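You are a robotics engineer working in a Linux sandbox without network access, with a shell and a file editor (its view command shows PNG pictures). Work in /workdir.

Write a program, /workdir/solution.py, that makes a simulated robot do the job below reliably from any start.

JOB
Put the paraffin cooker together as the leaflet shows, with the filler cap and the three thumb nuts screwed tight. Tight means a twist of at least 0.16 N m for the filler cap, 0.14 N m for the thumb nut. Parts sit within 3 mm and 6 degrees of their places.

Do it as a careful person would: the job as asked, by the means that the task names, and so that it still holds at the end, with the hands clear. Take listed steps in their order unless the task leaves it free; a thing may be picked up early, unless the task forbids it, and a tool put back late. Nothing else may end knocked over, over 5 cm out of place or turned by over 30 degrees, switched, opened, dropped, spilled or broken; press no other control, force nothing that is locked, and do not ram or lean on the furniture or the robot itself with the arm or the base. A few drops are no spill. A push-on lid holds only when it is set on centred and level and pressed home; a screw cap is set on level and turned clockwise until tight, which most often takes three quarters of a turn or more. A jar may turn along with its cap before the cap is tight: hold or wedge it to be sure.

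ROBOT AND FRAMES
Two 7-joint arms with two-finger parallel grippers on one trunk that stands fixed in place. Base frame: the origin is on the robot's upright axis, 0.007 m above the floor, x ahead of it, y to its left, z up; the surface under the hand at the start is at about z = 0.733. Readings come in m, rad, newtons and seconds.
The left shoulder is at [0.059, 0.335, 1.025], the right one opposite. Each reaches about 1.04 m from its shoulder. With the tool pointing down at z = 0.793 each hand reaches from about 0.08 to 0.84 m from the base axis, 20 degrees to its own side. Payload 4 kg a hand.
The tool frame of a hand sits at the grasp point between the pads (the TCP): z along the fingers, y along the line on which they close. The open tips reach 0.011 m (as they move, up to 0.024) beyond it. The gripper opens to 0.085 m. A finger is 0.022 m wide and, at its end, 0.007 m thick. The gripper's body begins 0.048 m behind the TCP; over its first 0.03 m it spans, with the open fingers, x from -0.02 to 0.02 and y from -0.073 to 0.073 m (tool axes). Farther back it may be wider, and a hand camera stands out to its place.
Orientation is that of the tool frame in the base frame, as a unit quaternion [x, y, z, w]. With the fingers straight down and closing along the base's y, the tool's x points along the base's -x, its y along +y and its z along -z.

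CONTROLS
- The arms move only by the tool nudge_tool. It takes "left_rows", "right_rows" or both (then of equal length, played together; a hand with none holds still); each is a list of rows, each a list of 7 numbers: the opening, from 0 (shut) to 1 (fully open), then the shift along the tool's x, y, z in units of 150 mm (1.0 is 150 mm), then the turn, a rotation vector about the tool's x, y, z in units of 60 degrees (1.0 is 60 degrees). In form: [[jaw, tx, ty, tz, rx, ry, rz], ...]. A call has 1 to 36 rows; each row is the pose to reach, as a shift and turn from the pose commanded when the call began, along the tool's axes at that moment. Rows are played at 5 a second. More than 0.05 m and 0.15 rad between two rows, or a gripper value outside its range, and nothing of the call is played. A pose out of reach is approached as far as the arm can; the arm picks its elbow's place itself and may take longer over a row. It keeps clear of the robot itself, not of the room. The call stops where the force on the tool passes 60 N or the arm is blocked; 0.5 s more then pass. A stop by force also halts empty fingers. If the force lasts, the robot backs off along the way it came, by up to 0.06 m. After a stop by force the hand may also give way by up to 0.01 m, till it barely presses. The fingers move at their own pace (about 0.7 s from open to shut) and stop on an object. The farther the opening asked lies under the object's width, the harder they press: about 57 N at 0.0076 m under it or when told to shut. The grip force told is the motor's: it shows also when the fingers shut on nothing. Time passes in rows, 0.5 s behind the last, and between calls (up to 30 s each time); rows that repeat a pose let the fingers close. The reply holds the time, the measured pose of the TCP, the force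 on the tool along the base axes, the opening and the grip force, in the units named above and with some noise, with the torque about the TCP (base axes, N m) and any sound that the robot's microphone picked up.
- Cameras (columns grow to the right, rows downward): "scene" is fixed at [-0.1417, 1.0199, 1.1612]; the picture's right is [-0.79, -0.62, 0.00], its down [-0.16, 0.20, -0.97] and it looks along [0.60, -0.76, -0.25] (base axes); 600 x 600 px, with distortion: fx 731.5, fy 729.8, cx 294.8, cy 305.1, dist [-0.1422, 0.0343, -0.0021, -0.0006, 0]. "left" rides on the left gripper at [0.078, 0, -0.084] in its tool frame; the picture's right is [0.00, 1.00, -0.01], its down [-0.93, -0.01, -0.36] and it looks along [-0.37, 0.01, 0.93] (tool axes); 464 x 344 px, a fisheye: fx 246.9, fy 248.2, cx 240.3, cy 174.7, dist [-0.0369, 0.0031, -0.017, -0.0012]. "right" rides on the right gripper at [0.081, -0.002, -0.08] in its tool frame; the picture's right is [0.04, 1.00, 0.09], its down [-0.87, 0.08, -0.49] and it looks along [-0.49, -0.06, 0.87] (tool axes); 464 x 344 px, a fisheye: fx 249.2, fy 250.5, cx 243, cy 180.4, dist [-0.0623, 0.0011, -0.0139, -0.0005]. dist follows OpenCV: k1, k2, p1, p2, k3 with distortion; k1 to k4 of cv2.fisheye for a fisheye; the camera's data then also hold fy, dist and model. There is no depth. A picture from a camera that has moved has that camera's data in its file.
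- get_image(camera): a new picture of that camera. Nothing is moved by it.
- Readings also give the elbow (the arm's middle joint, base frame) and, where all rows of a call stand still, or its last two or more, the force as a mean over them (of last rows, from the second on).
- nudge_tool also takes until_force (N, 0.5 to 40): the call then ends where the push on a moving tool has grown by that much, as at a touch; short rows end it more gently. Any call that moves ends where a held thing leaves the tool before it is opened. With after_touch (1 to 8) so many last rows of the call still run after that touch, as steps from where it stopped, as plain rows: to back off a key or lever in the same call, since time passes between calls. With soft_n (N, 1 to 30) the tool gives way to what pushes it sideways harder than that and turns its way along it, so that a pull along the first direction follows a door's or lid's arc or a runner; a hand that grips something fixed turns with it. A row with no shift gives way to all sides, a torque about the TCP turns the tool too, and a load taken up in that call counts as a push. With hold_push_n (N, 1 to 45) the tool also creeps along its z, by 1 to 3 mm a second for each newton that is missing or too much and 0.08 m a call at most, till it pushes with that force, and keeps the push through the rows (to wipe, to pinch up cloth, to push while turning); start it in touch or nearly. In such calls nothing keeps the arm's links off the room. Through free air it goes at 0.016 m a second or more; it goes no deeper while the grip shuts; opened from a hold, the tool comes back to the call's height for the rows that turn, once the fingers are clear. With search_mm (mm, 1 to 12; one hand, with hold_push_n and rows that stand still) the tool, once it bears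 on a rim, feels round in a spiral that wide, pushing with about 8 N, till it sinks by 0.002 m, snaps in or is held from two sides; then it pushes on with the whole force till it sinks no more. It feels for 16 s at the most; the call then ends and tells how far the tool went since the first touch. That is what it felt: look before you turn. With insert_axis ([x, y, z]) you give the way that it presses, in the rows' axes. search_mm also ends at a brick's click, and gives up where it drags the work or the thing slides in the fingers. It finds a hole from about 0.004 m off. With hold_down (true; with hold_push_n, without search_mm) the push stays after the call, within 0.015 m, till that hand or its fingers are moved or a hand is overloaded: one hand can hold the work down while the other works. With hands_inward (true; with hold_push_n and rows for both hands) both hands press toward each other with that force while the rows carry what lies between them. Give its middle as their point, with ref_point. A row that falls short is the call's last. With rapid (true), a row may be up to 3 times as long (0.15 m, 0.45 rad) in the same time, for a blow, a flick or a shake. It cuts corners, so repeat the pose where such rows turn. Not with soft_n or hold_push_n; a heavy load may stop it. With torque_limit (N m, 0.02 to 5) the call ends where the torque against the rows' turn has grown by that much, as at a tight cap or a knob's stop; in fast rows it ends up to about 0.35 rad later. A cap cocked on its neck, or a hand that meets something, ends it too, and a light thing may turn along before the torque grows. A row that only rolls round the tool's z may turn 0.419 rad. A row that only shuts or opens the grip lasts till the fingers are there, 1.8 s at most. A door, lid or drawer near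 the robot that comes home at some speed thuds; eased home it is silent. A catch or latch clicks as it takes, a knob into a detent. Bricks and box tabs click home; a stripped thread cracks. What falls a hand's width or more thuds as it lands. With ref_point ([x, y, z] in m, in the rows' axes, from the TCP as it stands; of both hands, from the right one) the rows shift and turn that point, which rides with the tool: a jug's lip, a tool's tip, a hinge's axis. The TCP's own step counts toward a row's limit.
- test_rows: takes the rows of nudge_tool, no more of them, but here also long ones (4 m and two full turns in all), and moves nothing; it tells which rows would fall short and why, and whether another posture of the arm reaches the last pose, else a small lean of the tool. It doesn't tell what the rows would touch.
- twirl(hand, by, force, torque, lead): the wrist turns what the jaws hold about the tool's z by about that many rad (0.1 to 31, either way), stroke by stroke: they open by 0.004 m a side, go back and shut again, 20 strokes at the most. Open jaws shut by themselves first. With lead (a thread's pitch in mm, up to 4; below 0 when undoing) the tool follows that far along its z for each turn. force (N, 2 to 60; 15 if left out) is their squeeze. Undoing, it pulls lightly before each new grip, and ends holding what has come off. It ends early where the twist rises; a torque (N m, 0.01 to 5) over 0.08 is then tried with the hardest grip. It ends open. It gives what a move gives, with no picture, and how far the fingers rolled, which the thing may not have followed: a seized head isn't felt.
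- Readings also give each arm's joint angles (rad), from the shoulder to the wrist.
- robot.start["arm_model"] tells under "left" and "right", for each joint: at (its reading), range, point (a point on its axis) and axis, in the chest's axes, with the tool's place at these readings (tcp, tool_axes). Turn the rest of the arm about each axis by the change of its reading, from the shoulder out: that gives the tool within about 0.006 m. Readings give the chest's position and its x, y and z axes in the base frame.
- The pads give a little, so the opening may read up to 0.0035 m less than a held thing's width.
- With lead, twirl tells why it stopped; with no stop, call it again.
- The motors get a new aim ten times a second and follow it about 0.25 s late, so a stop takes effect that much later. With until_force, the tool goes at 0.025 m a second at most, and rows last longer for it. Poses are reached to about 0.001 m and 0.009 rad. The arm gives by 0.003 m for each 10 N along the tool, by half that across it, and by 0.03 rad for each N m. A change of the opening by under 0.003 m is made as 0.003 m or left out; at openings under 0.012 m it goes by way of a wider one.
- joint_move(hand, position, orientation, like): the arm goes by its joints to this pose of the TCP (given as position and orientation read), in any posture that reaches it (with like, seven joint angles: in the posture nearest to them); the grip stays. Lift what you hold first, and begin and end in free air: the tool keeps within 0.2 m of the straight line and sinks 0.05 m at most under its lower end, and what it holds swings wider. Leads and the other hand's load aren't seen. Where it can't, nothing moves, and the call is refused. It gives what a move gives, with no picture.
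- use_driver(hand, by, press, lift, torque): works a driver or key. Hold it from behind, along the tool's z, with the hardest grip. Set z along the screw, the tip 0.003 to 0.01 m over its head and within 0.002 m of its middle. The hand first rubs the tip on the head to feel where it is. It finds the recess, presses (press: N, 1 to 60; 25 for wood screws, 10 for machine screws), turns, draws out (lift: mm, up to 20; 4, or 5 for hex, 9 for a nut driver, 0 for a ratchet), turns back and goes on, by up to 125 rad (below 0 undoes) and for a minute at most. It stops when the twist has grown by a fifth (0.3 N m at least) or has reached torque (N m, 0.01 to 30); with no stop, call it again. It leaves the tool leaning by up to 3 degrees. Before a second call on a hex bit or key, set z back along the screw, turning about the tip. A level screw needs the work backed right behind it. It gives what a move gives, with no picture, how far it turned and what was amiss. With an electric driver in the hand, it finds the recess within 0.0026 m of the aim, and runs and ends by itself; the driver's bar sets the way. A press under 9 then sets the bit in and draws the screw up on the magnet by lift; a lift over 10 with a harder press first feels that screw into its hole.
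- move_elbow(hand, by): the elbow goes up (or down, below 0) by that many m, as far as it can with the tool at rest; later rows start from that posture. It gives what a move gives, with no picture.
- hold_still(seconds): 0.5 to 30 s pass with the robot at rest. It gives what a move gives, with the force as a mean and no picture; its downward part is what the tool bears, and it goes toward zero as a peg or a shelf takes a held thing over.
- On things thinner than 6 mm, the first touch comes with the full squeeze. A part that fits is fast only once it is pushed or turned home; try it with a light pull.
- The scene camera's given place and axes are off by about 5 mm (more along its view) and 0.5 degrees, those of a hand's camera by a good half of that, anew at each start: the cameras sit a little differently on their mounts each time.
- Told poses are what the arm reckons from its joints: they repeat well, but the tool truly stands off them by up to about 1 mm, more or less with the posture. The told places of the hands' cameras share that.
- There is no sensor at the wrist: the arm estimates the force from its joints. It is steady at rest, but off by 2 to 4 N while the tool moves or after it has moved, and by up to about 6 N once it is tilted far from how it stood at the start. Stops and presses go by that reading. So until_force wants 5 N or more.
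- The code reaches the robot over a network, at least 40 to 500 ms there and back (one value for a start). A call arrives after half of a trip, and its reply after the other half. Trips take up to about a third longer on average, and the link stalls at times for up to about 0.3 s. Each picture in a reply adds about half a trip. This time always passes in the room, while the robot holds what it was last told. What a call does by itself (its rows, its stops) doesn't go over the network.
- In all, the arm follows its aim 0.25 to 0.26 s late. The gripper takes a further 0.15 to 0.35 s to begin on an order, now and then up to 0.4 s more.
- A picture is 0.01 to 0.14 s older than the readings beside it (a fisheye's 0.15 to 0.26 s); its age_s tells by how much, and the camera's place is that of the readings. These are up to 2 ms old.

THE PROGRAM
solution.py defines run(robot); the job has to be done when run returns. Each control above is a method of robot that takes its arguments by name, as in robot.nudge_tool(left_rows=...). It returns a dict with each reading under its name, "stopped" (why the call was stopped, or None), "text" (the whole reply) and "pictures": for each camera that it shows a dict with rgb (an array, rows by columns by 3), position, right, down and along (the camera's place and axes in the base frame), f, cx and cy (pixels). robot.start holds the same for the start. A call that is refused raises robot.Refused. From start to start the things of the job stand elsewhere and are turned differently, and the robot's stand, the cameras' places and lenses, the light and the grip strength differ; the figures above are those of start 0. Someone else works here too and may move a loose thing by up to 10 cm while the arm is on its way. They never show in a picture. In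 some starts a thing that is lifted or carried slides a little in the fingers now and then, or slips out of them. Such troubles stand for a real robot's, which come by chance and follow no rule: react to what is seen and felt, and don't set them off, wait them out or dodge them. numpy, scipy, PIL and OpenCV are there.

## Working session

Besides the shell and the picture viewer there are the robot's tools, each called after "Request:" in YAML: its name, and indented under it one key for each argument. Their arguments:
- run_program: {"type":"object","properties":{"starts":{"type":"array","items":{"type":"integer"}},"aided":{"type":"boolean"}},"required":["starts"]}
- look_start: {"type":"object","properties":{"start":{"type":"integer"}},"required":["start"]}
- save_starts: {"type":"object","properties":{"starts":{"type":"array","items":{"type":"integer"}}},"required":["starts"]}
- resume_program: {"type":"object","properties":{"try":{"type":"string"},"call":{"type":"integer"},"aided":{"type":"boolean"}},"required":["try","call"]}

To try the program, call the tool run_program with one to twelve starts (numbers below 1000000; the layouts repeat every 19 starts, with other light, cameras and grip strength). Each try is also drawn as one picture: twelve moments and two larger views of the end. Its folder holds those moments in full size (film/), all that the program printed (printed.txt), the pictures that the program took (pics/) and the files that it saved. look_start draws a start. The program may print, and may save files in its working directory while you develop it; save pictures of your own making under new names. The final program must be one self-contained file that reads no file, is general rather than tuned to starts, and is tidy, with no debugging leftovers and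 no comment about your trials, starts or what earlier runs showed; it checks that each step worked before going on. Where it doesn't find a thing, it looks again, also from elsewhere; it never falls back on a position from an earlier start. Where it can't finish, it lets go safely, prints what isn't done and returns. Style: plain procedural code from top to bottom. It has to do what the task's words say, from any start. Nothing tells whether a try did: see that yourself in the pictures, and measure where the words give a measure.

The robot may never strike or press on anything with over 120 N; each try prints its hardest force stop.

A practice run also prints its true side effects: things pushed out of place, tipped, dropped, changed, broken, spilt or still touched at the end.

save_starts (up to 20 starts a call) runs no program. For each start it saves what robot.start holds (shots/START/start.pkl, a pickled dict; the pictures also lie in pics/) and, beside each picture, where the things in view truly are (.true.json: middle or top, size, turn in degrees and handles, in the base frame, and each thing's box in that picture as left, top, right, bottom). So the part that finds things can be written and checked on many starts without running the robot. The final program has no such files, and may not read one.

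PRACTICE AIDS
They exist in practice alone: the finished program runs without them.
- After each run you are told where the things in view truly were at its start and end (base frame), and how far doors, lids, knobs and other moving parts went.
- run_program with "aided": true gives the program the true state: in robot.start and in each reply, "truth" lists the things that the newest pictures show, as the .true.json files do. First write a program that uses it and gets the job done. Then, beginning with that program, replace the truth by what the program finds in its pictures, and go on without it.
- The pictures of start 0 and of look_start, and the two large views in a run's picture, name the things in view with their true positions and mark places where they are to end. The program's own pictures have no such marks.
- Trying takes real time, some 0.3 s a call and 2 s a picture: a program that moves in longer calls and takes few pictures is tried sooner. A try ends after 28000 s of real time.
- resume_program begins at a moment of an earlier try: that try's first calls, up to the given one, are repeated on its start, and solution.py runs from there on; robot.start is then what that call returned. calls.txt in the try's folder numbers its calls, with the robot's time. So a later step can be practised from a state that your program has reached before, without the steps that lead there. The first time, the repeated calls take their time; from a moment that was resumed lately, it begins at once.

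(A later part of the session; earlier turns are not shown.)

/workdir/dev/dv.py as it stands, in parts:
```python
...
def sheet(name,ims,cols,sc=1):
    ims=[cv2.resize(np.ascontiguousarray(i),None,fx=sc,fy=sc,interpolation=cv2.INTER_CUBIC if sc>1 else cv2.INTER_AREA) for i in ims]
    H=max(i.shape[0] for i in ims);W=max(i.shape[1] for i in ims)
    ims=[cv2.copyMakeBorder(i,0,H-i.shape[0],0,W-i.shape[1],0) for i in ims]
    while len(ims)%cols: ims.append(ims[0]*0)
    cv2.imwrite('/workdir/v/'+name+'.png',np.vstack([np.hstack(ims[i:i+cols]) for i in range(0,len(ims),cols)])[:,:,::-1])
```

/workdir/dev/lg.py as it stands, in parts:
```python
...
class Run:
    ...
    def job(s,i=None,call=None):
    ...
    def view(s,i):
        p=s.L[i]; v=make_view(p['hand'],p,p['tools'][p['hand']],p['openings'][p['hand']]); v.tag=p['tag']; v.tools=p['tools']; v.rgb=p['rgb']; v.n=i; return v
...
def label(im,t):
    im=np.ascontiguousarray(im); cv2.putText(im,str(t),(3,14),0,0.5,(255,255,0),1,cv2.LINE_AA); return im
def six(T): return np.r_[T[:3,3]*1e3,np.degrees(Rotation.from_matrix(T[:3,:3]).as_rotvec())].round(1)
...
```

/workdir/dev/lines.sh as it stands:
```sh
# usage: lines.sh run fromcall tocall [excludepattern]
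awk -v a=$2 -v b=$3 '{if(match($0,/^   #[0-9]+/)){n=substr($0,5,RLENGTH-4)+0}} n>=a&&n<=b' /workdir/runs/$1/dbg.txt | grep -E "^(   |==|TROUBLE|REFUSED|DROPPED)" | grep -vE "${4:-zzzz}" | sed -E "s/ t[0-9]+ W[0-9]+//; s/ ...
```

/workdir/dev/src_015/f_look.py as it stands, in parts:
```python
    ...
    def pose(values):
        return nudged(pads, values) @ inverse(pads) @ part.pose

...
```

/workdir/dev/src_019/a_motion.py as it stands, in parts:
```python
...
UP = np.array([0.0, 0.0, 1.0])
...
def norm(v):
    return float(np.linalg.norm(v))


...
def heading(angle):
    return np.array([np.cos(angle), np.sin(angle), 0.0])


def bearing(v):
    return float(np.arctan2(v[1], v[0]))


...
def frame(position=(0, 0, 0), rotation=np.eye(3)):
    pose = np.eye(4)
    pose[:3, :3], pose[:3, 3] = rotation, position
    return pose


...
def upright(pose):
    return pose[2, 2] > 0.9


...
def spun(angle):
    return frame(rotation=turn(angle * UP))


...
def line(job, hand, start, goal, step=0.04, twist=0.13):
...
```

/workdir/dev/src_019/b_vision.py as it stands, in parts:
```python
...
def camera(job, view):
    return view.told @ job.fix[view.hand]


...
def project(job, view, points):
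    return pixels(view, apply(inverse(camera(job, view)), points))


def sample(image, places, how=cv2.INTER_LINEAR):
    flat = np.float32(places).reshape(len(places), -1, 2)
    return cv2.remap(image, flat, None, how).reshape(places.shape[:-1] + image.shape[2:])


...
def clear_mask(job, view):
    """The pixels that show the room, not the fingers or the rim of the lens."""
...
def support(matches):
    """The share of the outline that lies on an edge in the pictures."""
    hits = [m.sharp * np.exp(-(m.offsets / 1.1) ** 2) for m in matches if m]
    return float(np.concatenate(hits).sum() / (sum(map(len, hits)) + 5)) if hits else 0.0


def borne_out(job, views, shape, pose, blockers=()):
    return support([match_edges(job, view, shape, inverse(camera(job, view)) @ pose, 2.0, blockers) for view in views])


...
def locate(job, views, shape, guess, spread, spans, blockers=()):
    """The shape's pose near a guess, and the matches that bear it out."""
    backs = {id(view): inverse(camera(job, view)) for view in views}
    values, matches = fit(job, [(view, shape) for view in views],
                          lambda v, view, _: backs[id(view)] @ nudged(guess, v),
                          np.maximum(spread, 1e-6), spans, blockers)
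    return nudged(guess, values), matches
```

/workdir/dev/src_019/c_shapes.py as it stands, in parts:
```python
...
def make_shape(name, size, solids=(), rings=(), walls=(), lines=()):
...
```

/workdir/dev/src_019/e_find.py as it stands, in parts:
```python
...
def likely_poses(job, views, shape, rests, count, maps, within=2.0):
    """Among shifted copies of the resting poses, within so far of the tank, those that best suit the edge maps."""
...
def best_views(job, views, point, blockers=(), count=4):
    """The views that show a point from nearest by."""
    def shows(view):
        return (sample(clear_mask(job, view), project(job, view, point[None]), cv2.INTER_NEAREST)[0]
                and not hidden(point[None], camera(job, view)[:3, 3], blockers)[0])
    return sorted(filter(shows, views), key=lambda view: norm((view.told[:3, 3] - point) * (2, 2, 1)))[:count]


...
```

View /workdir/v/a.png

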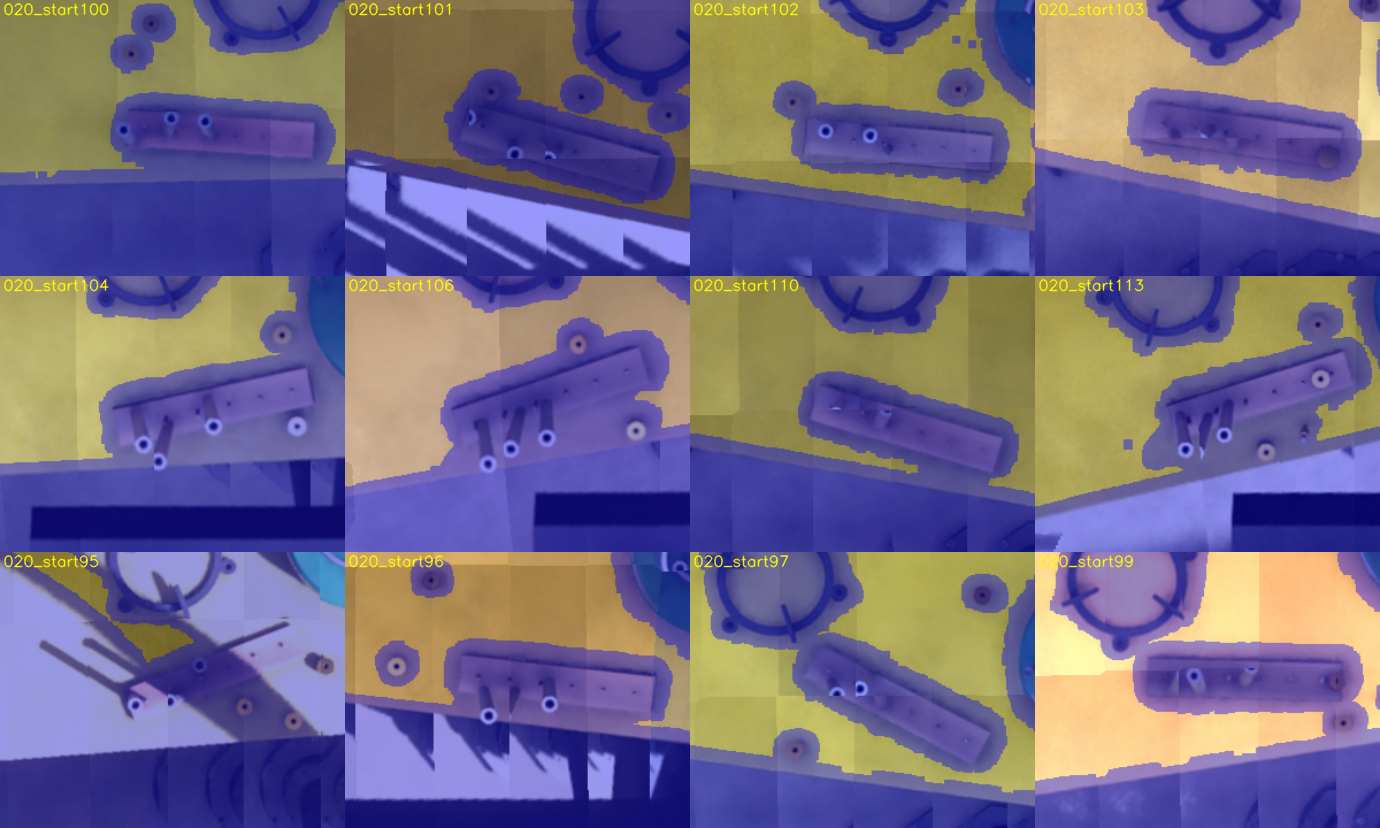

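```bash
cd /workdir/dev; cat src/b_vision.py | sed -n 1,214p; sed -n 130,175p src/c_shapes.py; cat > q13.py <<'E'
from lg import *
def mosaic(job,views,c,yaw,z,L=0.34,W=0.11,res=0.0005):
    u,v=np.meshgrid(np.arange(-L/2,L/2,res),np.arange(-W/2,W/2,res))
    P=np.array([*c[:2],z])+u[...,None]*heading(yaw)-v[...,None]*heading(yaw+np.pi/2)
    acc=np.zeros((*u.shape,3),'f4'); ws=np.zeros(u.shape,'f4')
    for vw in views:
        eye=camera(job,vw)[:3,3]
        if norm((eye-c)[:2])>0.3: continue
        at=np.float32(project(job,vw,P)); ray=eye-P; w=ray[...,2]**4/np.linalg.norm(ray,axis=2)**10*sample(clear_mask(job,vw),at,cv2.INTER_NEAREST)
        acc+=sample(vw.image,at)*w[...,None]; ws+=w
    im=np.uint8(acc/(ws[...,None]+1e-9))
    for k in range(0,im.shape[1],20): cv2.line(im,(k,im.shape[0]-(12 if (k-340)%100==0 else 5)),(k,im.shape[0]),(255,255,255),1)
    return im
if __name__=='__main__':
  ims=[]
  for run in sys.argv[1:]:
    R=Run(run); job=R.job(44); views=[R.view(i) for i in range(36)]
    for kind,z in (('spacer',0.012),('wick',0.025)):
        pts=np.array([p.pose[:3,3] for p in job.loose if p.kind==kind and upright(p.pose)]); c=pts.mean(0); d=np.linalg.svd((pts-c)*(1,1,0))[2][0]
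        if d[1]>0: d=-d
        print(run,kind,round(job.size,3),np.sort((pts-c)@d*1e3).round(1),((pts[:,2]-job.table)*1e3).round(1))
        if kind=='spacer': c=c+0.063*d
        ims.append(label(mosaic(job,views,c,bearing(d),job.table+z),run))
  sheet('a',ims,2)
E
OMP_NUM_THREADS=1 python q13.py 020_start100 020_start101 020_start113
```

```text
# ---------------------------------------------------------------- pictures

def make_view(hand, picture, read, opening):
    axes = np.array([picture["right"], picture["down"], picture["along"]]).T
    return SimpleNamespace(
        hand=hand, read=read, opening=opening, clear=None,
        told=frame(picture["position"], Rotation.from_matrix(axes).as_matrix()),
        focal=np.array([picture["f"], picture["fy"]]), dist=np.array(picture["dist"]),
        centre=np.array([picture["cx"], picture["cy"]]),
        image=cv2.GaussianBlur(np.float32(picture["rgb"]), (0, 0), 0.6))


def snapshot(job, hand):
    picture = job.robot.get_image(camera=hand)["pictures"][hand]
    return make_view(hand, picture, measured(job, hand), job.reply[hand + "_opening"])


def with_hues(views):
    """The views, and copies of them that show the hue alone, without light and shade."""
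    logs = [cv2.GaussianBlur(np.log(view.image + 8), (0, 0), 0.6) for view in views]
    return views + [SimpleNamespace(**{**vars(view), "image": 120 + 250 * (log - log.mean(axis=2, keepdims=True))})
                    for view, log in zip(views, logs)]


def camera(job, view):
    return view.told @ job.fix[view.hand]


def tool_at(job, view):
    return view.told @ inverse(job.mount[view.hand])


def pixels(view, points):
    """Fisheye projection of points that are given in the camera's axes."""
    radius = np.hypot(points[..., 0], points[..., 1]) + 1e-12
    angle = np.minimum(np.arctan2(radius, points[..., 2]), 1.25)
    square, k = angle * angle, view.dist
    bent = angle * (1 + square * (k[0] + square * (k[1] + square * (k[2] + square * k[3]))))
    return points[..., :2] * (bent / radius)[..., None] * view.focal + view.centre


def project(job, view, points):
    return pixels(view, apply(inverse(camera(job, view)), points))


def sample(image, places, how=cv2.INTER_LINEAR):
    flat = np.float32(places).reshape(len(places), -1, 2)
    return cv2.remap(image, flat, None, how).reshape(places.shape[:-1] + image.shape[2:])


def corners(low, high):
    return np.array(np.meshgrid(*zip(low, high))).reshape(3, -1).T


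def mask_fingers(job, view, mask, tool, opening):
    for low, high in finger_boxes(opening):
        box = corners(low, high)
        box = (box[:, None] + box[None]).reshape(-1, 3) / 2
        hull = cv2.convexHull(np.int32(project(job, view, apply(tool, box)).round()))
        cv2.fillConvexPoly(mask, hull, 0)
        cv2.polylines(mask, [hull], True, 0, 5)


def clear_mask(job, view):
    """The pixels that show the room, not the fingers or the rim of the lens."""
    if view.clear is None:
        view.clear = mask = np.zeros(view.image.shape[:2], np.uint8)
        cv2.circle(mask, np.int32(view.centre).tolist(), int(0.93 * view.focal[0]), 1, -1)
        mask[:3], mask[-3:], mask[:, :3], mask[:, -3:] = 0, 0, 0, 0
        mask_fingers(job, view, mask, tool_at(job, view), view.opening)
    return view.clear


# ---------------------------------------------------------------- outlines

def hidden(points, eye, solids):
    """Which points the upright tubes (x, y, outer, inner, foot, top) hide from the eye."""
    if not len(solids):
        return np.zeros(len(points), bool)
    x, y, outer, inner, foot, top = np.asarray(solids).T[:, None, :]
    ray = eye - points
    rise = np.where(np.abs(ray[:, 2:]) < 1e-6, 1e-6, ray[:, 2:])
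    ends = (foot + 2e-4 - points[:, 2:]) / rise, (top - 2e-4 - points[:, 2:]) / rise
    first, last = np.maximum(np.minimum(*ends), 0), np.minimum(np.maximum(*ends), 1)
    dx, dy = points[:, :1] - x, points[:, 1:2] - y
    a = ray[:, :1] ** 2 + ray[:, 1:2] ** 2 + 1e-12
    b, c = dx * ray[:, :1] + dy * ray[:, 1:2], dx * dx + dy * dy
    near, at_first, at_last = (a * t * t + 2 * b * t + c
                               for t in (np.clip(-b / a, first, last), first, last))
    through = (near < (outer - 2e-4) ** 2) & (np.maximum(at_first, at_last) > (inner + 2e-4) ** 2)
    return (through & (last > first)).any(axis=1)


def outline(shape, eye, focal):
    """Points and tangents of the shape's edges that the eye sees, in the shape's own axes."""
    points, tangents = [], []
    segments = list(shape.lines)
    for x, y, radius, foot, top in shape.walls:
        away = eye[:2] - (x, y)
        if norm(away) > 1.05 * radius:
            for side in (-1, 1):
                rim = (x, y, 0) + radius * heading(bearing(away) + side * np.arccos(radius / norm(away)))
                segments.append((rim + foot * UP, rim + top * UP))
    for start, end in segments:
        a, b = start - eye, end - eye
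        count = min(int(norm(a / norm(a) - b / norm(b)) * focal / 2.5), 40)
        if count:
            points.append(start + np.outer((np.arange(count) + 0.5) / count, end - start))
            tangents.append(np.tile((end - start) / norm(end - start), (count, 1)))
    for x, y, radius, z in shape.rings:
        count = int(np.clip(2.5 * radius * focal / norm(eye - (x, y, z)), 10, 160))
        around = np.arange(count) * 2 * np.pi / count
        cos, sin = np.cos(around), np.sin(around)
        points.append(np.stack([x + radius * cos, y + radius * sin, z + 0 * cos], 1))
        tangents.append(np.stack([-sin, cos, 0 * cos], 1))
    points, tangents = np.concatenate(points), np.concatenate(tangents)
    seen = ~hidden(points, eye, shape.solids)
    return points[seen], tangents[seen]


def match_edges(job, view, shape, placed, span, blockers=(), masked=True):
    """Seeks the picture's edges within span pixels of the shape's, placed in the camera's axes.

    Gives the outline points, their normals and matches in the picture, and how sharp each is.
    """
    points, tangents = outline(shape, np.linalg.inv(placed)[:3, 3], view.focal[0])
    places = pixels(view, apply(placed, points))
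    keep = np.isin(np.arange(len(places)), np.unique(places // 1.5 @ (1, 1000), return_index=True)[1])
    keep &= ((places > 2) & (places < np.array(view.image.shape[1::-1]) - 3)).all(axis=1)
    if masked and keep.any():
        keep &= sample(clear_mask(job, view), places, cv2.INTER_NEAREST) > 0
        eye = camera(job, view)
        keep &= ~hidden(apply(eye @ placed, points), eye[:3, 3], blockers)
    if keep.sum() < 4:
        return None
    points, places = points[keep], places[keep]
    along = pixels(view, apply(placed, points + 1e-4 * tangents[keep])) - places
    along /= np.linalg.norm(along, axis=1, keepdims=True) + 1e-12
    normals = along[:, ::-1] * (1, -1)
    steps = np.arange(-np.ceil(span) - 1, np.ceil(span) + 1.1, 0.5)
    grid = (places[:, None, None] + steps[None, :, None, None] * normals[:, None, None]
            + np.array([-0.7, 0.7])[None, None, :, None] * along[:, None, None])
    colours = sample(view.image, grid, cv2.INTER_CUBIC)
    profile = colours.mean(axis=2)
    across = ((profile[:, 2:] - profile[:, :-2]) ** 2).sum(axis=2)
    lengthwise = ((colours[:, 1:-1, 0] - colours[:, 1:-1, 1]) ** 2).sum(axis=2) / 2
    energy = np.sqrt(across)
    before, here, after = energy[:, :-2], energy[:, 1:-1], energy[:, 2:]
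    offsets = steps[2:-2] + 0.25 * (after - before) / np.maximum(2 * here - before - after, 1e-6)
    floor = (3.0 + 0.035 * profile[:, 2:-2].mean(axis=2)) ** 2
    sharp = np.maximum(across - 3 * lengthwise, 0)[:, 1:-1] / (across[:, 1:-1] + floor)
    sharp *= (here >= before) & (here > after)
    offsets = np.where(sharp > 0, offsets, 0)
    best = (sharp * here ** 0.25 * np.exp(-(offsets / span) ** 2 * 2)).argmax(axis=1)
    each = np.arange(len(best))
    return SimpleNamespace(points=points, normals=normals, offsets=offsets[each, best],
                           places=places, sharp=sharp[each, best], share=keep.mean())


def support(matches):
    """The share of the outline that lies on an edge in the pictures."""
    hits = [m.sharp * np.exp(-(m.offsets / 1.1) ** 2) for m in matches if m]
    return float(np.concatenate(hits).sum() / (sum(map(len, hits)) + 5)) if hits else 0.0


def borne_out(job, views, shape, pose, blockers=()):
    return support([match_edges(job, view, shape, inverse(camera(job, view)) @ pose, 2.0, blockers) for view in views])


def fit(job, sights, place, spread, spans, blockers=(), start=0.0):
    """Adjusts parameters, which are within about spread of zero, till outlines lie on edges.

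    sights are pairs of view and shape; place(parameters, view, shape) puts the shape in the
    camera's axes. Gives the parameters and the last matches.
    """
    spread = np.asarray(spread, float)
    values = start + np.zeros(len(spread))
    for span in (*spans, None):
        matches = [match_edges(job, view, shape, place(values, view, shape), span or 2.0, blockers,
                               shape.name != "pads") for view, shape in sights]
        if span is None or not any(matches):
            return values, matches
        slopes = []
        for (view, shape), m in zip(sights, matches):
            if m:
                moved = [apply(place(values + step, view, shape), m.points)
                         for step in np.diag(spread) * 1e-3]
                slopes.append(((pixels(view, np.array(moved)) - m.places) * m.normals).sum(2).T * 1e3)
        slopes = np.concatenate(slopes)
        offsets = np.concatenate([m.offsets for m in matches if m])
        sharp = np.concatenate([m.sharp for m in matches if m])
        step = np.zeros(len(spread))
        for width in (1.0, 0.6, 0.4, 0.4):
            weights = sharp ** 2 / (1 + ((offsets - slopes @ step) / (width * span)) ** 2) ** 2
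            weighted = slopes.T * weights
            step = np.linalg.solve(weighted @ slopes + np.eye(len(spread)),
                                   weighted @ offsets - values / spread)
        values = values + step * spread


def nudged(pose, values):
    """The pose shifted by the first three values and turned about its origin by the others."""
    return frame(pose[:3, 3] + values[:3], turn(values[3:6]) @ pose[:3, :3])


def locate(job, views, shape, guess, spread, spans, blockers=()):
    """The shape's pose near a guess, and the matches that bear it out."""
    backs = {id(view): inverse(camera(job, view)) for view in views}
    values, matches = fit(job, [(view, shape) for view in views],
                          lambda v, view, _: backs[id(view)] @ nudged(guess, v),
                          np.maximum(spread, 1e-6), spans, blockers)
    return nudged(guess, values), matches


def cooker_shape(job, but=None):
    """The tank with all that has been put on it, but for one kind of part."""
    return joined([job.shapes["tank"]] + [placed_shape(job.shapes[part.kind], part.pose)
                                          for part in job.fitted if part.kind != but])


def marks_shape(job, beyond):
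    """Only those things on the cooker that stand farther off its axis: they tell how it is turned."""
    shape = cooker_shape(job)
    shape.rings, shape.walls = (rows[np.hypot(rows[:, 0], rows[:, 1]) > beyond] for rows in (shape.rings, shape.walls))
    return shape


def height(shape):
    return shape.solids[:, 5].max()


def girth(shape):
    return (np.hypot(*shape.solids[:, :2].T) + shape.solids[:, 2]).max()


def on_its_side(shape):
    """The shape's pose when it lies with its middle over the origin."""
    return frame(girth(shape) * UP, turn([0, np.pi / 2, 0])) @ frame(-height(shape) / 2 * UP)


def on_its_head(shape):
    return frame(height(shape) * UP, turn([0, np.pi, 0]))


def skin(solids):
    """Points spread over the sides and tops of tubes."""
    points = [np.zeros((0, 3))]
    for x, y, outer, inner, foot, top in solids:
        circles = [(outer, z) for z in np.linspace(foot, top, int((top - foot) / 0.012) + 2)]
        circles += [(radius, top) for radius in np.arange(inner, outer, 0.012)]
        for radius, z in circles:
            turns = np.linspace(0, 2 * np.pi, int(radius * 800) + 4, endpoint=False)
            points.append(np.stack([x + radius * np.cos(turns), y + radius * np.sin(turns), z + 0 * turns], 1))
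    return np.concatenate(points)
020_start100 spacer 0.979 [-50.2  -4.2  54.3] [10.7 11.1 10.6]
020_start100 wick 0.979 [-272.8  -89.3  -77.8  137.8  150.4  151.7] [0.3 0.4 0.2 0.3 0.4 0.5]
020_start101 spacer 1.039 [-55.1  -0.5  55.6] [11.9 11.5 12. ]
020_start101 wick 1.039 [-176.9 -102.7  -50.7   17.4  104.3  208.7] [ 0.6  0.2  0.6 -0.  -0.1  0.4]
020_start113 spacer 0.974 [-33.3   1.7  31.6] [11.9 11.9 11.7]
020_start113 wick 0.974 [-522.9   34.4   61.7  114.7  143.6  168.5] [0.8 1.2 3.5 0.9 0.1 4.4]
```

View /workdir/v/a.png

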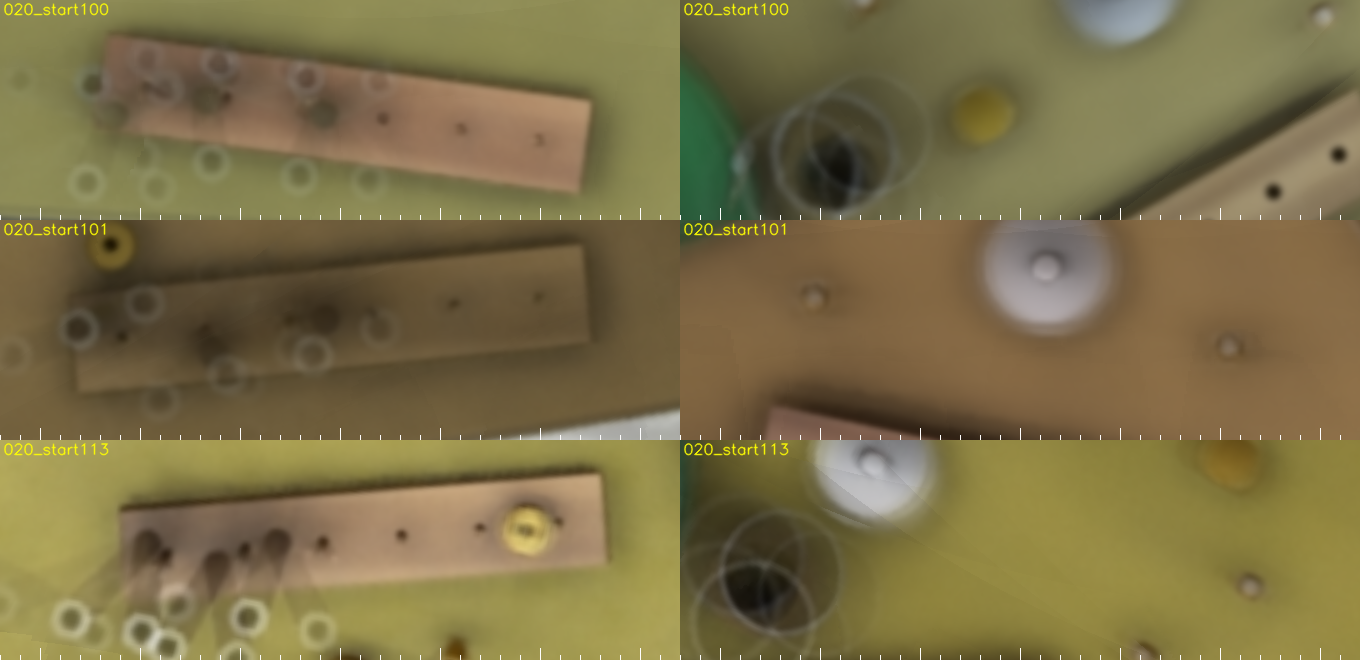

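```bash
cd /workdir/dev; python - <<'E'
from lg import *
for run in ('020_start100','020_start113','020_start97'):
    R=Run(run); job=R.job(44)
    print([(six(p.pose)[:3].round().tolist(),round(p.score,2)) for p in job.loose if p.kind=='wick'])
names=set(t['name'] for r in R.ex['truth'] for t in r[2]); print(names)
E
```

```text
[([818.0, 36.0, 744.0], 0.0), ([695.0, -119.0, 744.0], 0.0), ([578.0, -317.0, 744.0], 0.0), ([468.0, 16.0, 744.0], 0.0), ([623.0, -340.0, 744.0], 0.0), ([470.0, -243.0, 745.0], 0.0)]
[([299.0, 368.0, 744.0], 0.0), ([544.0, -165.0, 744.0], 0.0), ([540.0, -289.0, 746.0], 0.0), ([600.0, -195.0, 744.0], 0.0), ([639.0, -81.0, 743.0], 0.0), ([740.0, -150.0, 747.0], 0.0)]
[([342.0, -272.0, 749.0], 0.0), ([370.0, -136.0, 748.0], 0.0), ([484.0, -283.0, 748.0], 0.0), ([502.0, -163.0, 748.0], 0.0), ([362.0, -193.0, 749.0], 0.0), ([340.0, -359.0, 748.0], 0.0)]
{'pot stand', 'cooker chimney', 'narrow burner sleeve', 'spacer', 'filler cap', 'wick', 'wide burner sleeve', 'paraffin cooker tank', 'flame spreader'}
```

```bash
cd /workdir/dev; cat > q14.py <<'E'
from q13 import *
import time
def board(size,L,W,H):
    c=[(L/2*a,W/2*b,H) for a,b in ((1,1),(1,-1),(-1,-1),(-1,1))]
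    return make_shape('b',size,lines=list(zip(c,c[1:]+c[:1])))
ims=[]
for run in sys.argv[1:]:
    R=Run(run); job=R.job(44); views=[R.view(i) for i in range(36)]
    for L,W,H in ((249,47.4,12),(240,45,25)):
        sh=board(job.size,L,W,H); t=time.time()
        ps=likely_poses(job,views,sh,[frame(job.table*UP)@spun(a) for a in np.radians(range(0,180,2))],3,{})
        p=ps[0]; near=best_views(job,views,p[:3,3],count=8)
        best=(0,)
        cur=[L,W,H]
        for it in range(2):
          for k,rg in ((1,np.arange(-8,8.1,1)),(2,np.arange(-4,4.1,1)),(0,np.arange(-30,30.1,2))):
            res=[]
            for d in rg/(1+it):
                q=list(cur); q[k]+=d
                pose,m=locate(job,near,board(job.size,*q),p,(0.01,0.01,0,0,0,0.02),(5,3,2)); res.append((support(m),q,pose))
            s,cur,p=max(res,key=lambda r:r[0])
        print(run,cur,round(s,2),'%.0fs'%(time.time()-t))
        if H==12:
            out=[]
            for x in (-100.8,-60.5,-20.2,20.2,60.5,100.8):
                out.append(max((round(borne_out(job,near,make_shape('p',job.size,rings=[(x,0,r,z)]),p),2),z,r) for z in range(14,50) for r in (1.5,2,2.5))[1:])
            print(out)
        else: ims.append(label(mosaic(job,views,p[:3,3],bearing(p[:3,0]),job.table+cur[2]/1e3*job.size),run))
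sheet('a',ims,2)
E
OMP_NUM_THREADS=1 python q14.py 020_start100 020_start101 020_start113 020_start97
```

```text
020_start100 [np.float64(249.0), np.float64(47.4), np.float64(10.0)] 0.67 9s
[(21, 1.5), (14, 2.5), (14, 2.5), (23, 2.5), (17, 1.5), (14, 2.5)]
020_start100 [np.float64(240.0), np.float64(48.5), np.float64(24.0)] 0.72 9s
020_start101 [np.float64(248.0), np.float64(46.9), np.float64(11.0)] 0.62 8s
[(20, 1.5), (14, 2.5), (14, 2.5), (33, 2), (26, 2), (20, 1.5)]
020_start101 [np.float64(240.0), np.float64(48.5), np.float64(24.0)] 0.74 8s
020_start113 [np.float64(248.0), np.float64(46.9), np.float64(11.0)] 0.73 9s
[(14, 2.5), (14, 2.5), (14, 2.5), (14, 2.5), (14, 2.5), (28, 1.5)]
020_start113 [np.float64(239.0), np.float64(48.0), np.float64(24.5)] 0.75 9s
020_start97 [np.float64(249.0), np.float64(47.4), np.float64(10.5)] 0.66 8s
[(14, 2.5), (14, 2.5), (14, 2.5), (33, 2.5), (32, 2), (26, 2.5)]
020_start97 [np.float64(240.0), np.float64(48.5), np.float64(24.0)] 0.64 7s
```

```bash
cd /workdir/dev; sh lines.sh 020_start99 726 743 "see_" | cut -c1-120; echo; sh lines.sh 020_start110 703 720 "see_|close_on" | cut -c1-120; grep -E "^ +#[0-9]+ screw/persist" ../runs/020_start*/dbg.txt | grep -v stopped | python3 -c "
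import sys,re,numpy as np,collections
d=collections.defaultdict(list)
for l in sys.stdin:
    m=re.search(r'w ([0-9.]+) e \[(.*?)\]',l); e=np.array(m.group(2).split(),float)
    if float(m.group(1))>0.031: d[l.split('/')[2]].append(np.linalg.norm(e))
for k,v in d.items(): v=np.array(v); print(k,len(v),(v>1.5).sum(),(v>2).sum(),(v>4).sum())
"; sh lines.sh 020_start99 128 135 | cut -c1-220
```

```text
 #726 screw/persist r p [0.698,-0.0417,0.9257] F [-0.7,2.0,-1.1] w 0.0336 e [0. 2.9 1.4] 
 #727 set_jaw/close_on r p [0.6976,-0.0414,0.9253] F [-1.0,1.6,-0.1] w 0.0232 e [-0.4 0.3 -0.4] 
 #728 screw/persist r p [0.6921,-0.0368,0.9246] F [-3.0,-6.5,0.6] w 0.0232 e [ 0.3 -5.3 0.3] 
 #729 screw/persist r p [0.6979,-0.0395,0.9238] F [1.0,1.1,-1.2] w 0.0328 e [-0.1 5.1 -0.5] 
 #730 set_jaw/close_on r p [0.6954,-0.0397,0.9247] F [-3.9,-0.1,0.1] w 0.0229 e [-2.5 -0.2 0.9] 
 #731 screw/persist r p [0.6957,-0.0385,0.9246] F [-1.5,-5.7,-0.9] w 0.0229 e [ 3.9 -7. 0.3] SHORT 
 #732 screw/persist r p [0.6961,-0.0361,0.923] F [-1.3,1.5,-0.5] w 0.0331 e [-1.9 8.5 -1.3] SHORT 
 #733 set_jaw/close_on r p [0.6948,-0.0354,0.9232] F [-3.4,0.8,0.8] w 0.022 e [-1.3 0.7 0.2] 
 #734 screw/persist r p [0.6949,-0.0406,0.9245] F [2.0,-7.6,-1.4] w 0.022 e [ 3.1 -9.1 0.2] SHORT 
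 #735 screw/persist r p [0.6963,-0.0372,0.9243] F [1.0,0.3,-0.7] w 0.0331 e [-1.7 7.4 0. ] SHORT 
 #736 set_jaw/close_on r p [0.694,-0.0372,0.9238] F [-5.3,-1.9,1.0] w 0.022 e [-2.3 0. -0.5] 
 #737 screw/persist r p [0.6963,-0.0402,0.9246] F [1.5,-8.1,-1.5] w 0.022 e [ 4.5 -8.7 0.3] SHORT 
 #738 screw/persist r p [0.6958,-0.0347,0.9239] F [0.4,-1.0,-0.4] w 0.0331 e [-2.2 9.9 -0.4] SHORT 
 #739 set_jaw/close_on r p [0.6934,-0.0351,0.9236] F [-4.7,-3.5,1.2] w 0.022 e [-2.4 -0.4 -0.3] 
 #740 screw/persist r p [0.6972,-0.0395,0.924] F [1.5,-8.1,-0.9] w 0.022 e [ 5.4 -8. -0.3] SHORT 
 #741 screw/persist r p [0.6954,-0.0369,0.9249] F [-1.1,-1.1,-1.5] w 0.0328 e [-2.6 7.7 0.6] SHORT 
 #742 set_jaw/close_on r p [0.694,-0.0368,0.9251] F [-2.9,-1.5,-0.5] w 0.0215 e [-1.4 0.1 0.2] 
 #743 screw/persist r p [0.6944,-0.0407,0.9253] F [-0.9,-10.3,-0.1] w 0.0215 e [ 2.6 -9.2 1. ] SHORT 

 #703 screw/persist r p [0.6858,-0.0658,0.9288] F [0.6,-2.1,-2.0] w 0.0224 e [ 0.6 -1.4 -0.5] 
 #704 screw/persist r p [0.6872,-0.0678,0.9299] F [-1.9,0.4,0.1] w 0.0328 e [0.1 1.1 0.6] 
 #706 screw/persist r p [0.6858,-0.0659,0.9296] F [0.4,-3.0,0.4] w 0.022 e [ 0.6 -1.5 0.3] 
 #707 screw/persist r p [0.6864,-0.068,0.9293] F [-2.5,1.8,0.2] w 0.0323 e [-0.7 0.9 -0. ] 
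 #709 screw/persist r p [0.6856,-0.0658,0.9295] F [-0.3,-2.9,1.0] w 0.0211 e [ 0.4 -1.4 0.2] 
 #710 screw/persist r p [0.6863,-0.0671,0.9287] F [-1.4,0.1,-0.4] w 0.0328 e [-0.8 1.8 -0.6] 
 #712 screw/persist r p [0.6864,-0.0669,0.9283] F [1.0,-1.8,-0.5] w 0.0216 e [ 1.2 -2.5 -1. ] 
 #713 screw/persist r p [0.6858,-0.0667,0.9307] F [-2.3,0.2,0.1] w 0.0332 e [-1.3 2.2 1.4] 
 #715 screw/persist r p [0.6866,-0.0683,0.93] F [0.6,-2.4,1.0] w 0.0216 e [ 1.4 -3.9 0.7] 
 #716 screw/persist r p [0.685,-0.0653,0.9284] F [-2.2,0.3,-0.4] w 0.0323 e [-2.1 3.6 -0.9] 
 #718 screw/persist r p [0.6874,-0.0708,0.9279] F [4.8,-4.3,-2.2] w 0.0211 e [ 2.2 -6.4 -1.4] SHORT 
 #719 screw/persist r p [0.6834,-0.0626,0.9314] F [-1.3,0.3,1.2] w 0.0328 e [-3.7 6.3 2.1] SHORT 
020_start100 58 29 18 3
020_start101 52 18 13 5
020_start102 94 55 42 32
020_start103 58 42 33 14
020_start104 44 25 19 4
020_start106 7 1 0 0
020_start110 53 31 23 9
020_start113 50 17 10 3
020_start95 52 29 25 14
020_start96 57 13 8 1
020_start97 43 13 7 4
020_start99 63 35 24 11
 #128 set_jaw/turn_tank l p [0.7064,0.0621,0.8207] F [1.7,1.6,0.1] w 0.0751 e [-1.3 0.4 -3.1] 
 #129 rise/turn_tank l p [0.7065,0.0603,0.863] F [0.4,-0.5,-1.3] w 0.0751 e [ 0.1 -1.8 2.3] 
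 see_tank tank [53] [-1.0 -1.7 -0.8 0 0 -0.3] 0.48 [0.48] [1020]
 #131 travel/reach_cooker l p [0.7372,0.1828,0.9241] F [-0.3,-2.6,1.5] w 0.02 e [ 0. -0.1 -0.5] 
 see_tank tank [54] [0.1 0.1 0.1 0 0 -2.7] 0.76 [0.76] [844]
 #133 reach_cooker/screw l p [0.7595,0.1619,0.9253] F [0.1,-0.7,2.5] w 0.02 e [-0.6 0.1 -0.2] 
 see_tank tank [55] [0.0 0 0.1 0 0 0] 0.78 [0.78] [808]
 #135 reach_cooker/screw l p [0.7672,0.1215,0.9018] F [0.8,0.3,1.4] w 0.02 e [-7.9 18.5 11.2] SHORT {'left': 'row 11 (row 11: joint 4 at its end; short by 0.005 m and 0.0 rad)'}
TROUBLE in screw the fingers met something on the cooker
== let_go 135 56
```

```bash
cd /workdir/dev; grep -A8 "#135 reach" ../runs/020_start99/dbg.txt | cut -c1-420; sh lines.sh 020_start99 116 128 "see_" | cut -c1-160; grep -B6 -m1 "did not get" ../runs/018_start77/dbg.txt | cut -c1-330; grep -c TROUBLE ../runs/018_start77/dbg.txt
```

```text
   #135 reach_cooker/screw l t296 W368 p [0.7672, 0.1215, 0.9018] F [0.8, 0.3, 1.4] Tz -0.25 w 0.02 e [-7.9 18.5 11.2] SHORT {'left hand out of reach, approached as far as the arm can': 'row 11 (row 11: joint 4 at its end (1 is at the shoulder); short by 0.005 m and 0.0 rad)'}
609
right_grip_force: 0.1
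right_joint angles: [-0.86, 0.159, 0.024, 1.576, -0.002, 1.408, 0.037]
right_elbow: [0.099, -0.384, 1.4401]
left joints allow a turn about the tool's z of: [1.396, -4.538]
chest position: [-0.0001, 0.0, 1.0247]
chest axes: [[1.0, 0.0, 0.0], [0.0, 1.0, 0.0], [0.0, 0.0, 1.0]] [-0.075, 1.546, -1.47, 0.021, 0.419, 1.71, 1.623] [-7.9 18.5 11.2 -0.1 0 0.4]
TROUBLE in screw the fingers met something on the cooker
 #117 travel/look_from r p [0.6095,0.0513,0.8572] F [-0.5,-0.2,-0.3] w 0.0609 e [ 0.4 0.2 -0.2] 
 look_at_seat cap [49,50] [1.0 -0.1 -0.4 -0.9 -0.1 0] 0.67 [0.7,0.6] [83,83]
== screw 118 51 cap cap
== turn_tank 118 51 1.0471975511965976
 #119 rise/swing r p [0.6087,0.0526,1.0723] F [0.2,0.1,-0.5] w 0.0609 e [-0.8 1.3 0.1] 
 #120 swing/park r p [0.2995,-0.6201,1.0796] F [2.6,0.4,-0.6] w 0.0609 [-0.862,0.157,0.024,1.576,-0.002,1.408,0.038] 
 #121 travel/reach_cooker l p [0.7053,0.0615,0.8877] F [1.1,-0.6,1.0] w 0.0751 e [-0.3 -0.5 0.5] 
 #123 reach_cooker/turn_tank l p [0.7053,0.0615,0.8624] F [0.3,-0.6,0.9] w 0.0751 e [-0.6 -0.3 -0. ] 
 #125 reach_cooker/turn_tank l p [0.7058,0.0614,0.8231] F [-0.3,-0.3,1.1] w 0.0751 e [-0.2 -0.4 0.2] 
 #126 set_jaw/turn_tank l p [0.7059,0.0613,0.8233] F [-0.2,-0.3,1.1] w 0.0583 e [ 0.1 -0.1 0.2] 
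 #127 turn_tank/arranged l p [0.7077,0.0617,0.8238] F [2.6,2.2,3.0] w 0.0583 e [1.7 1.8 0.9] 
 #128 set_jaw/turn_tank l p [0.7064,0.0621,0.8207] F [1.7,1.6,0.1] w 0.0751 e [-1.3 0.4 -3.1] 
right_grip_force: 0.0
right_joint angles: [-0.888, 0.157, -0.009, 1.546, 0.003, 1.442, 0.028]
right_elbow: [0.097, -0.385, 1.44]
left joints allow a turn about the tool's z of: [4.887, -1.047]
chest position: [-0.0, 0.0001, 1.0248]
chest axes: [[1.0, 0.0, 0.0], [0.0, 1.0, 0.0], [0.0, 0.0, 1.0]] [3.058, -1.162, 1.571, 1.103, 1.093, 1.375, -1.904] [16.4 0.7 -0.5 -16.9 17.1 27.7]
TROUBLE in fit_part the left arm did not get where it should
1
```

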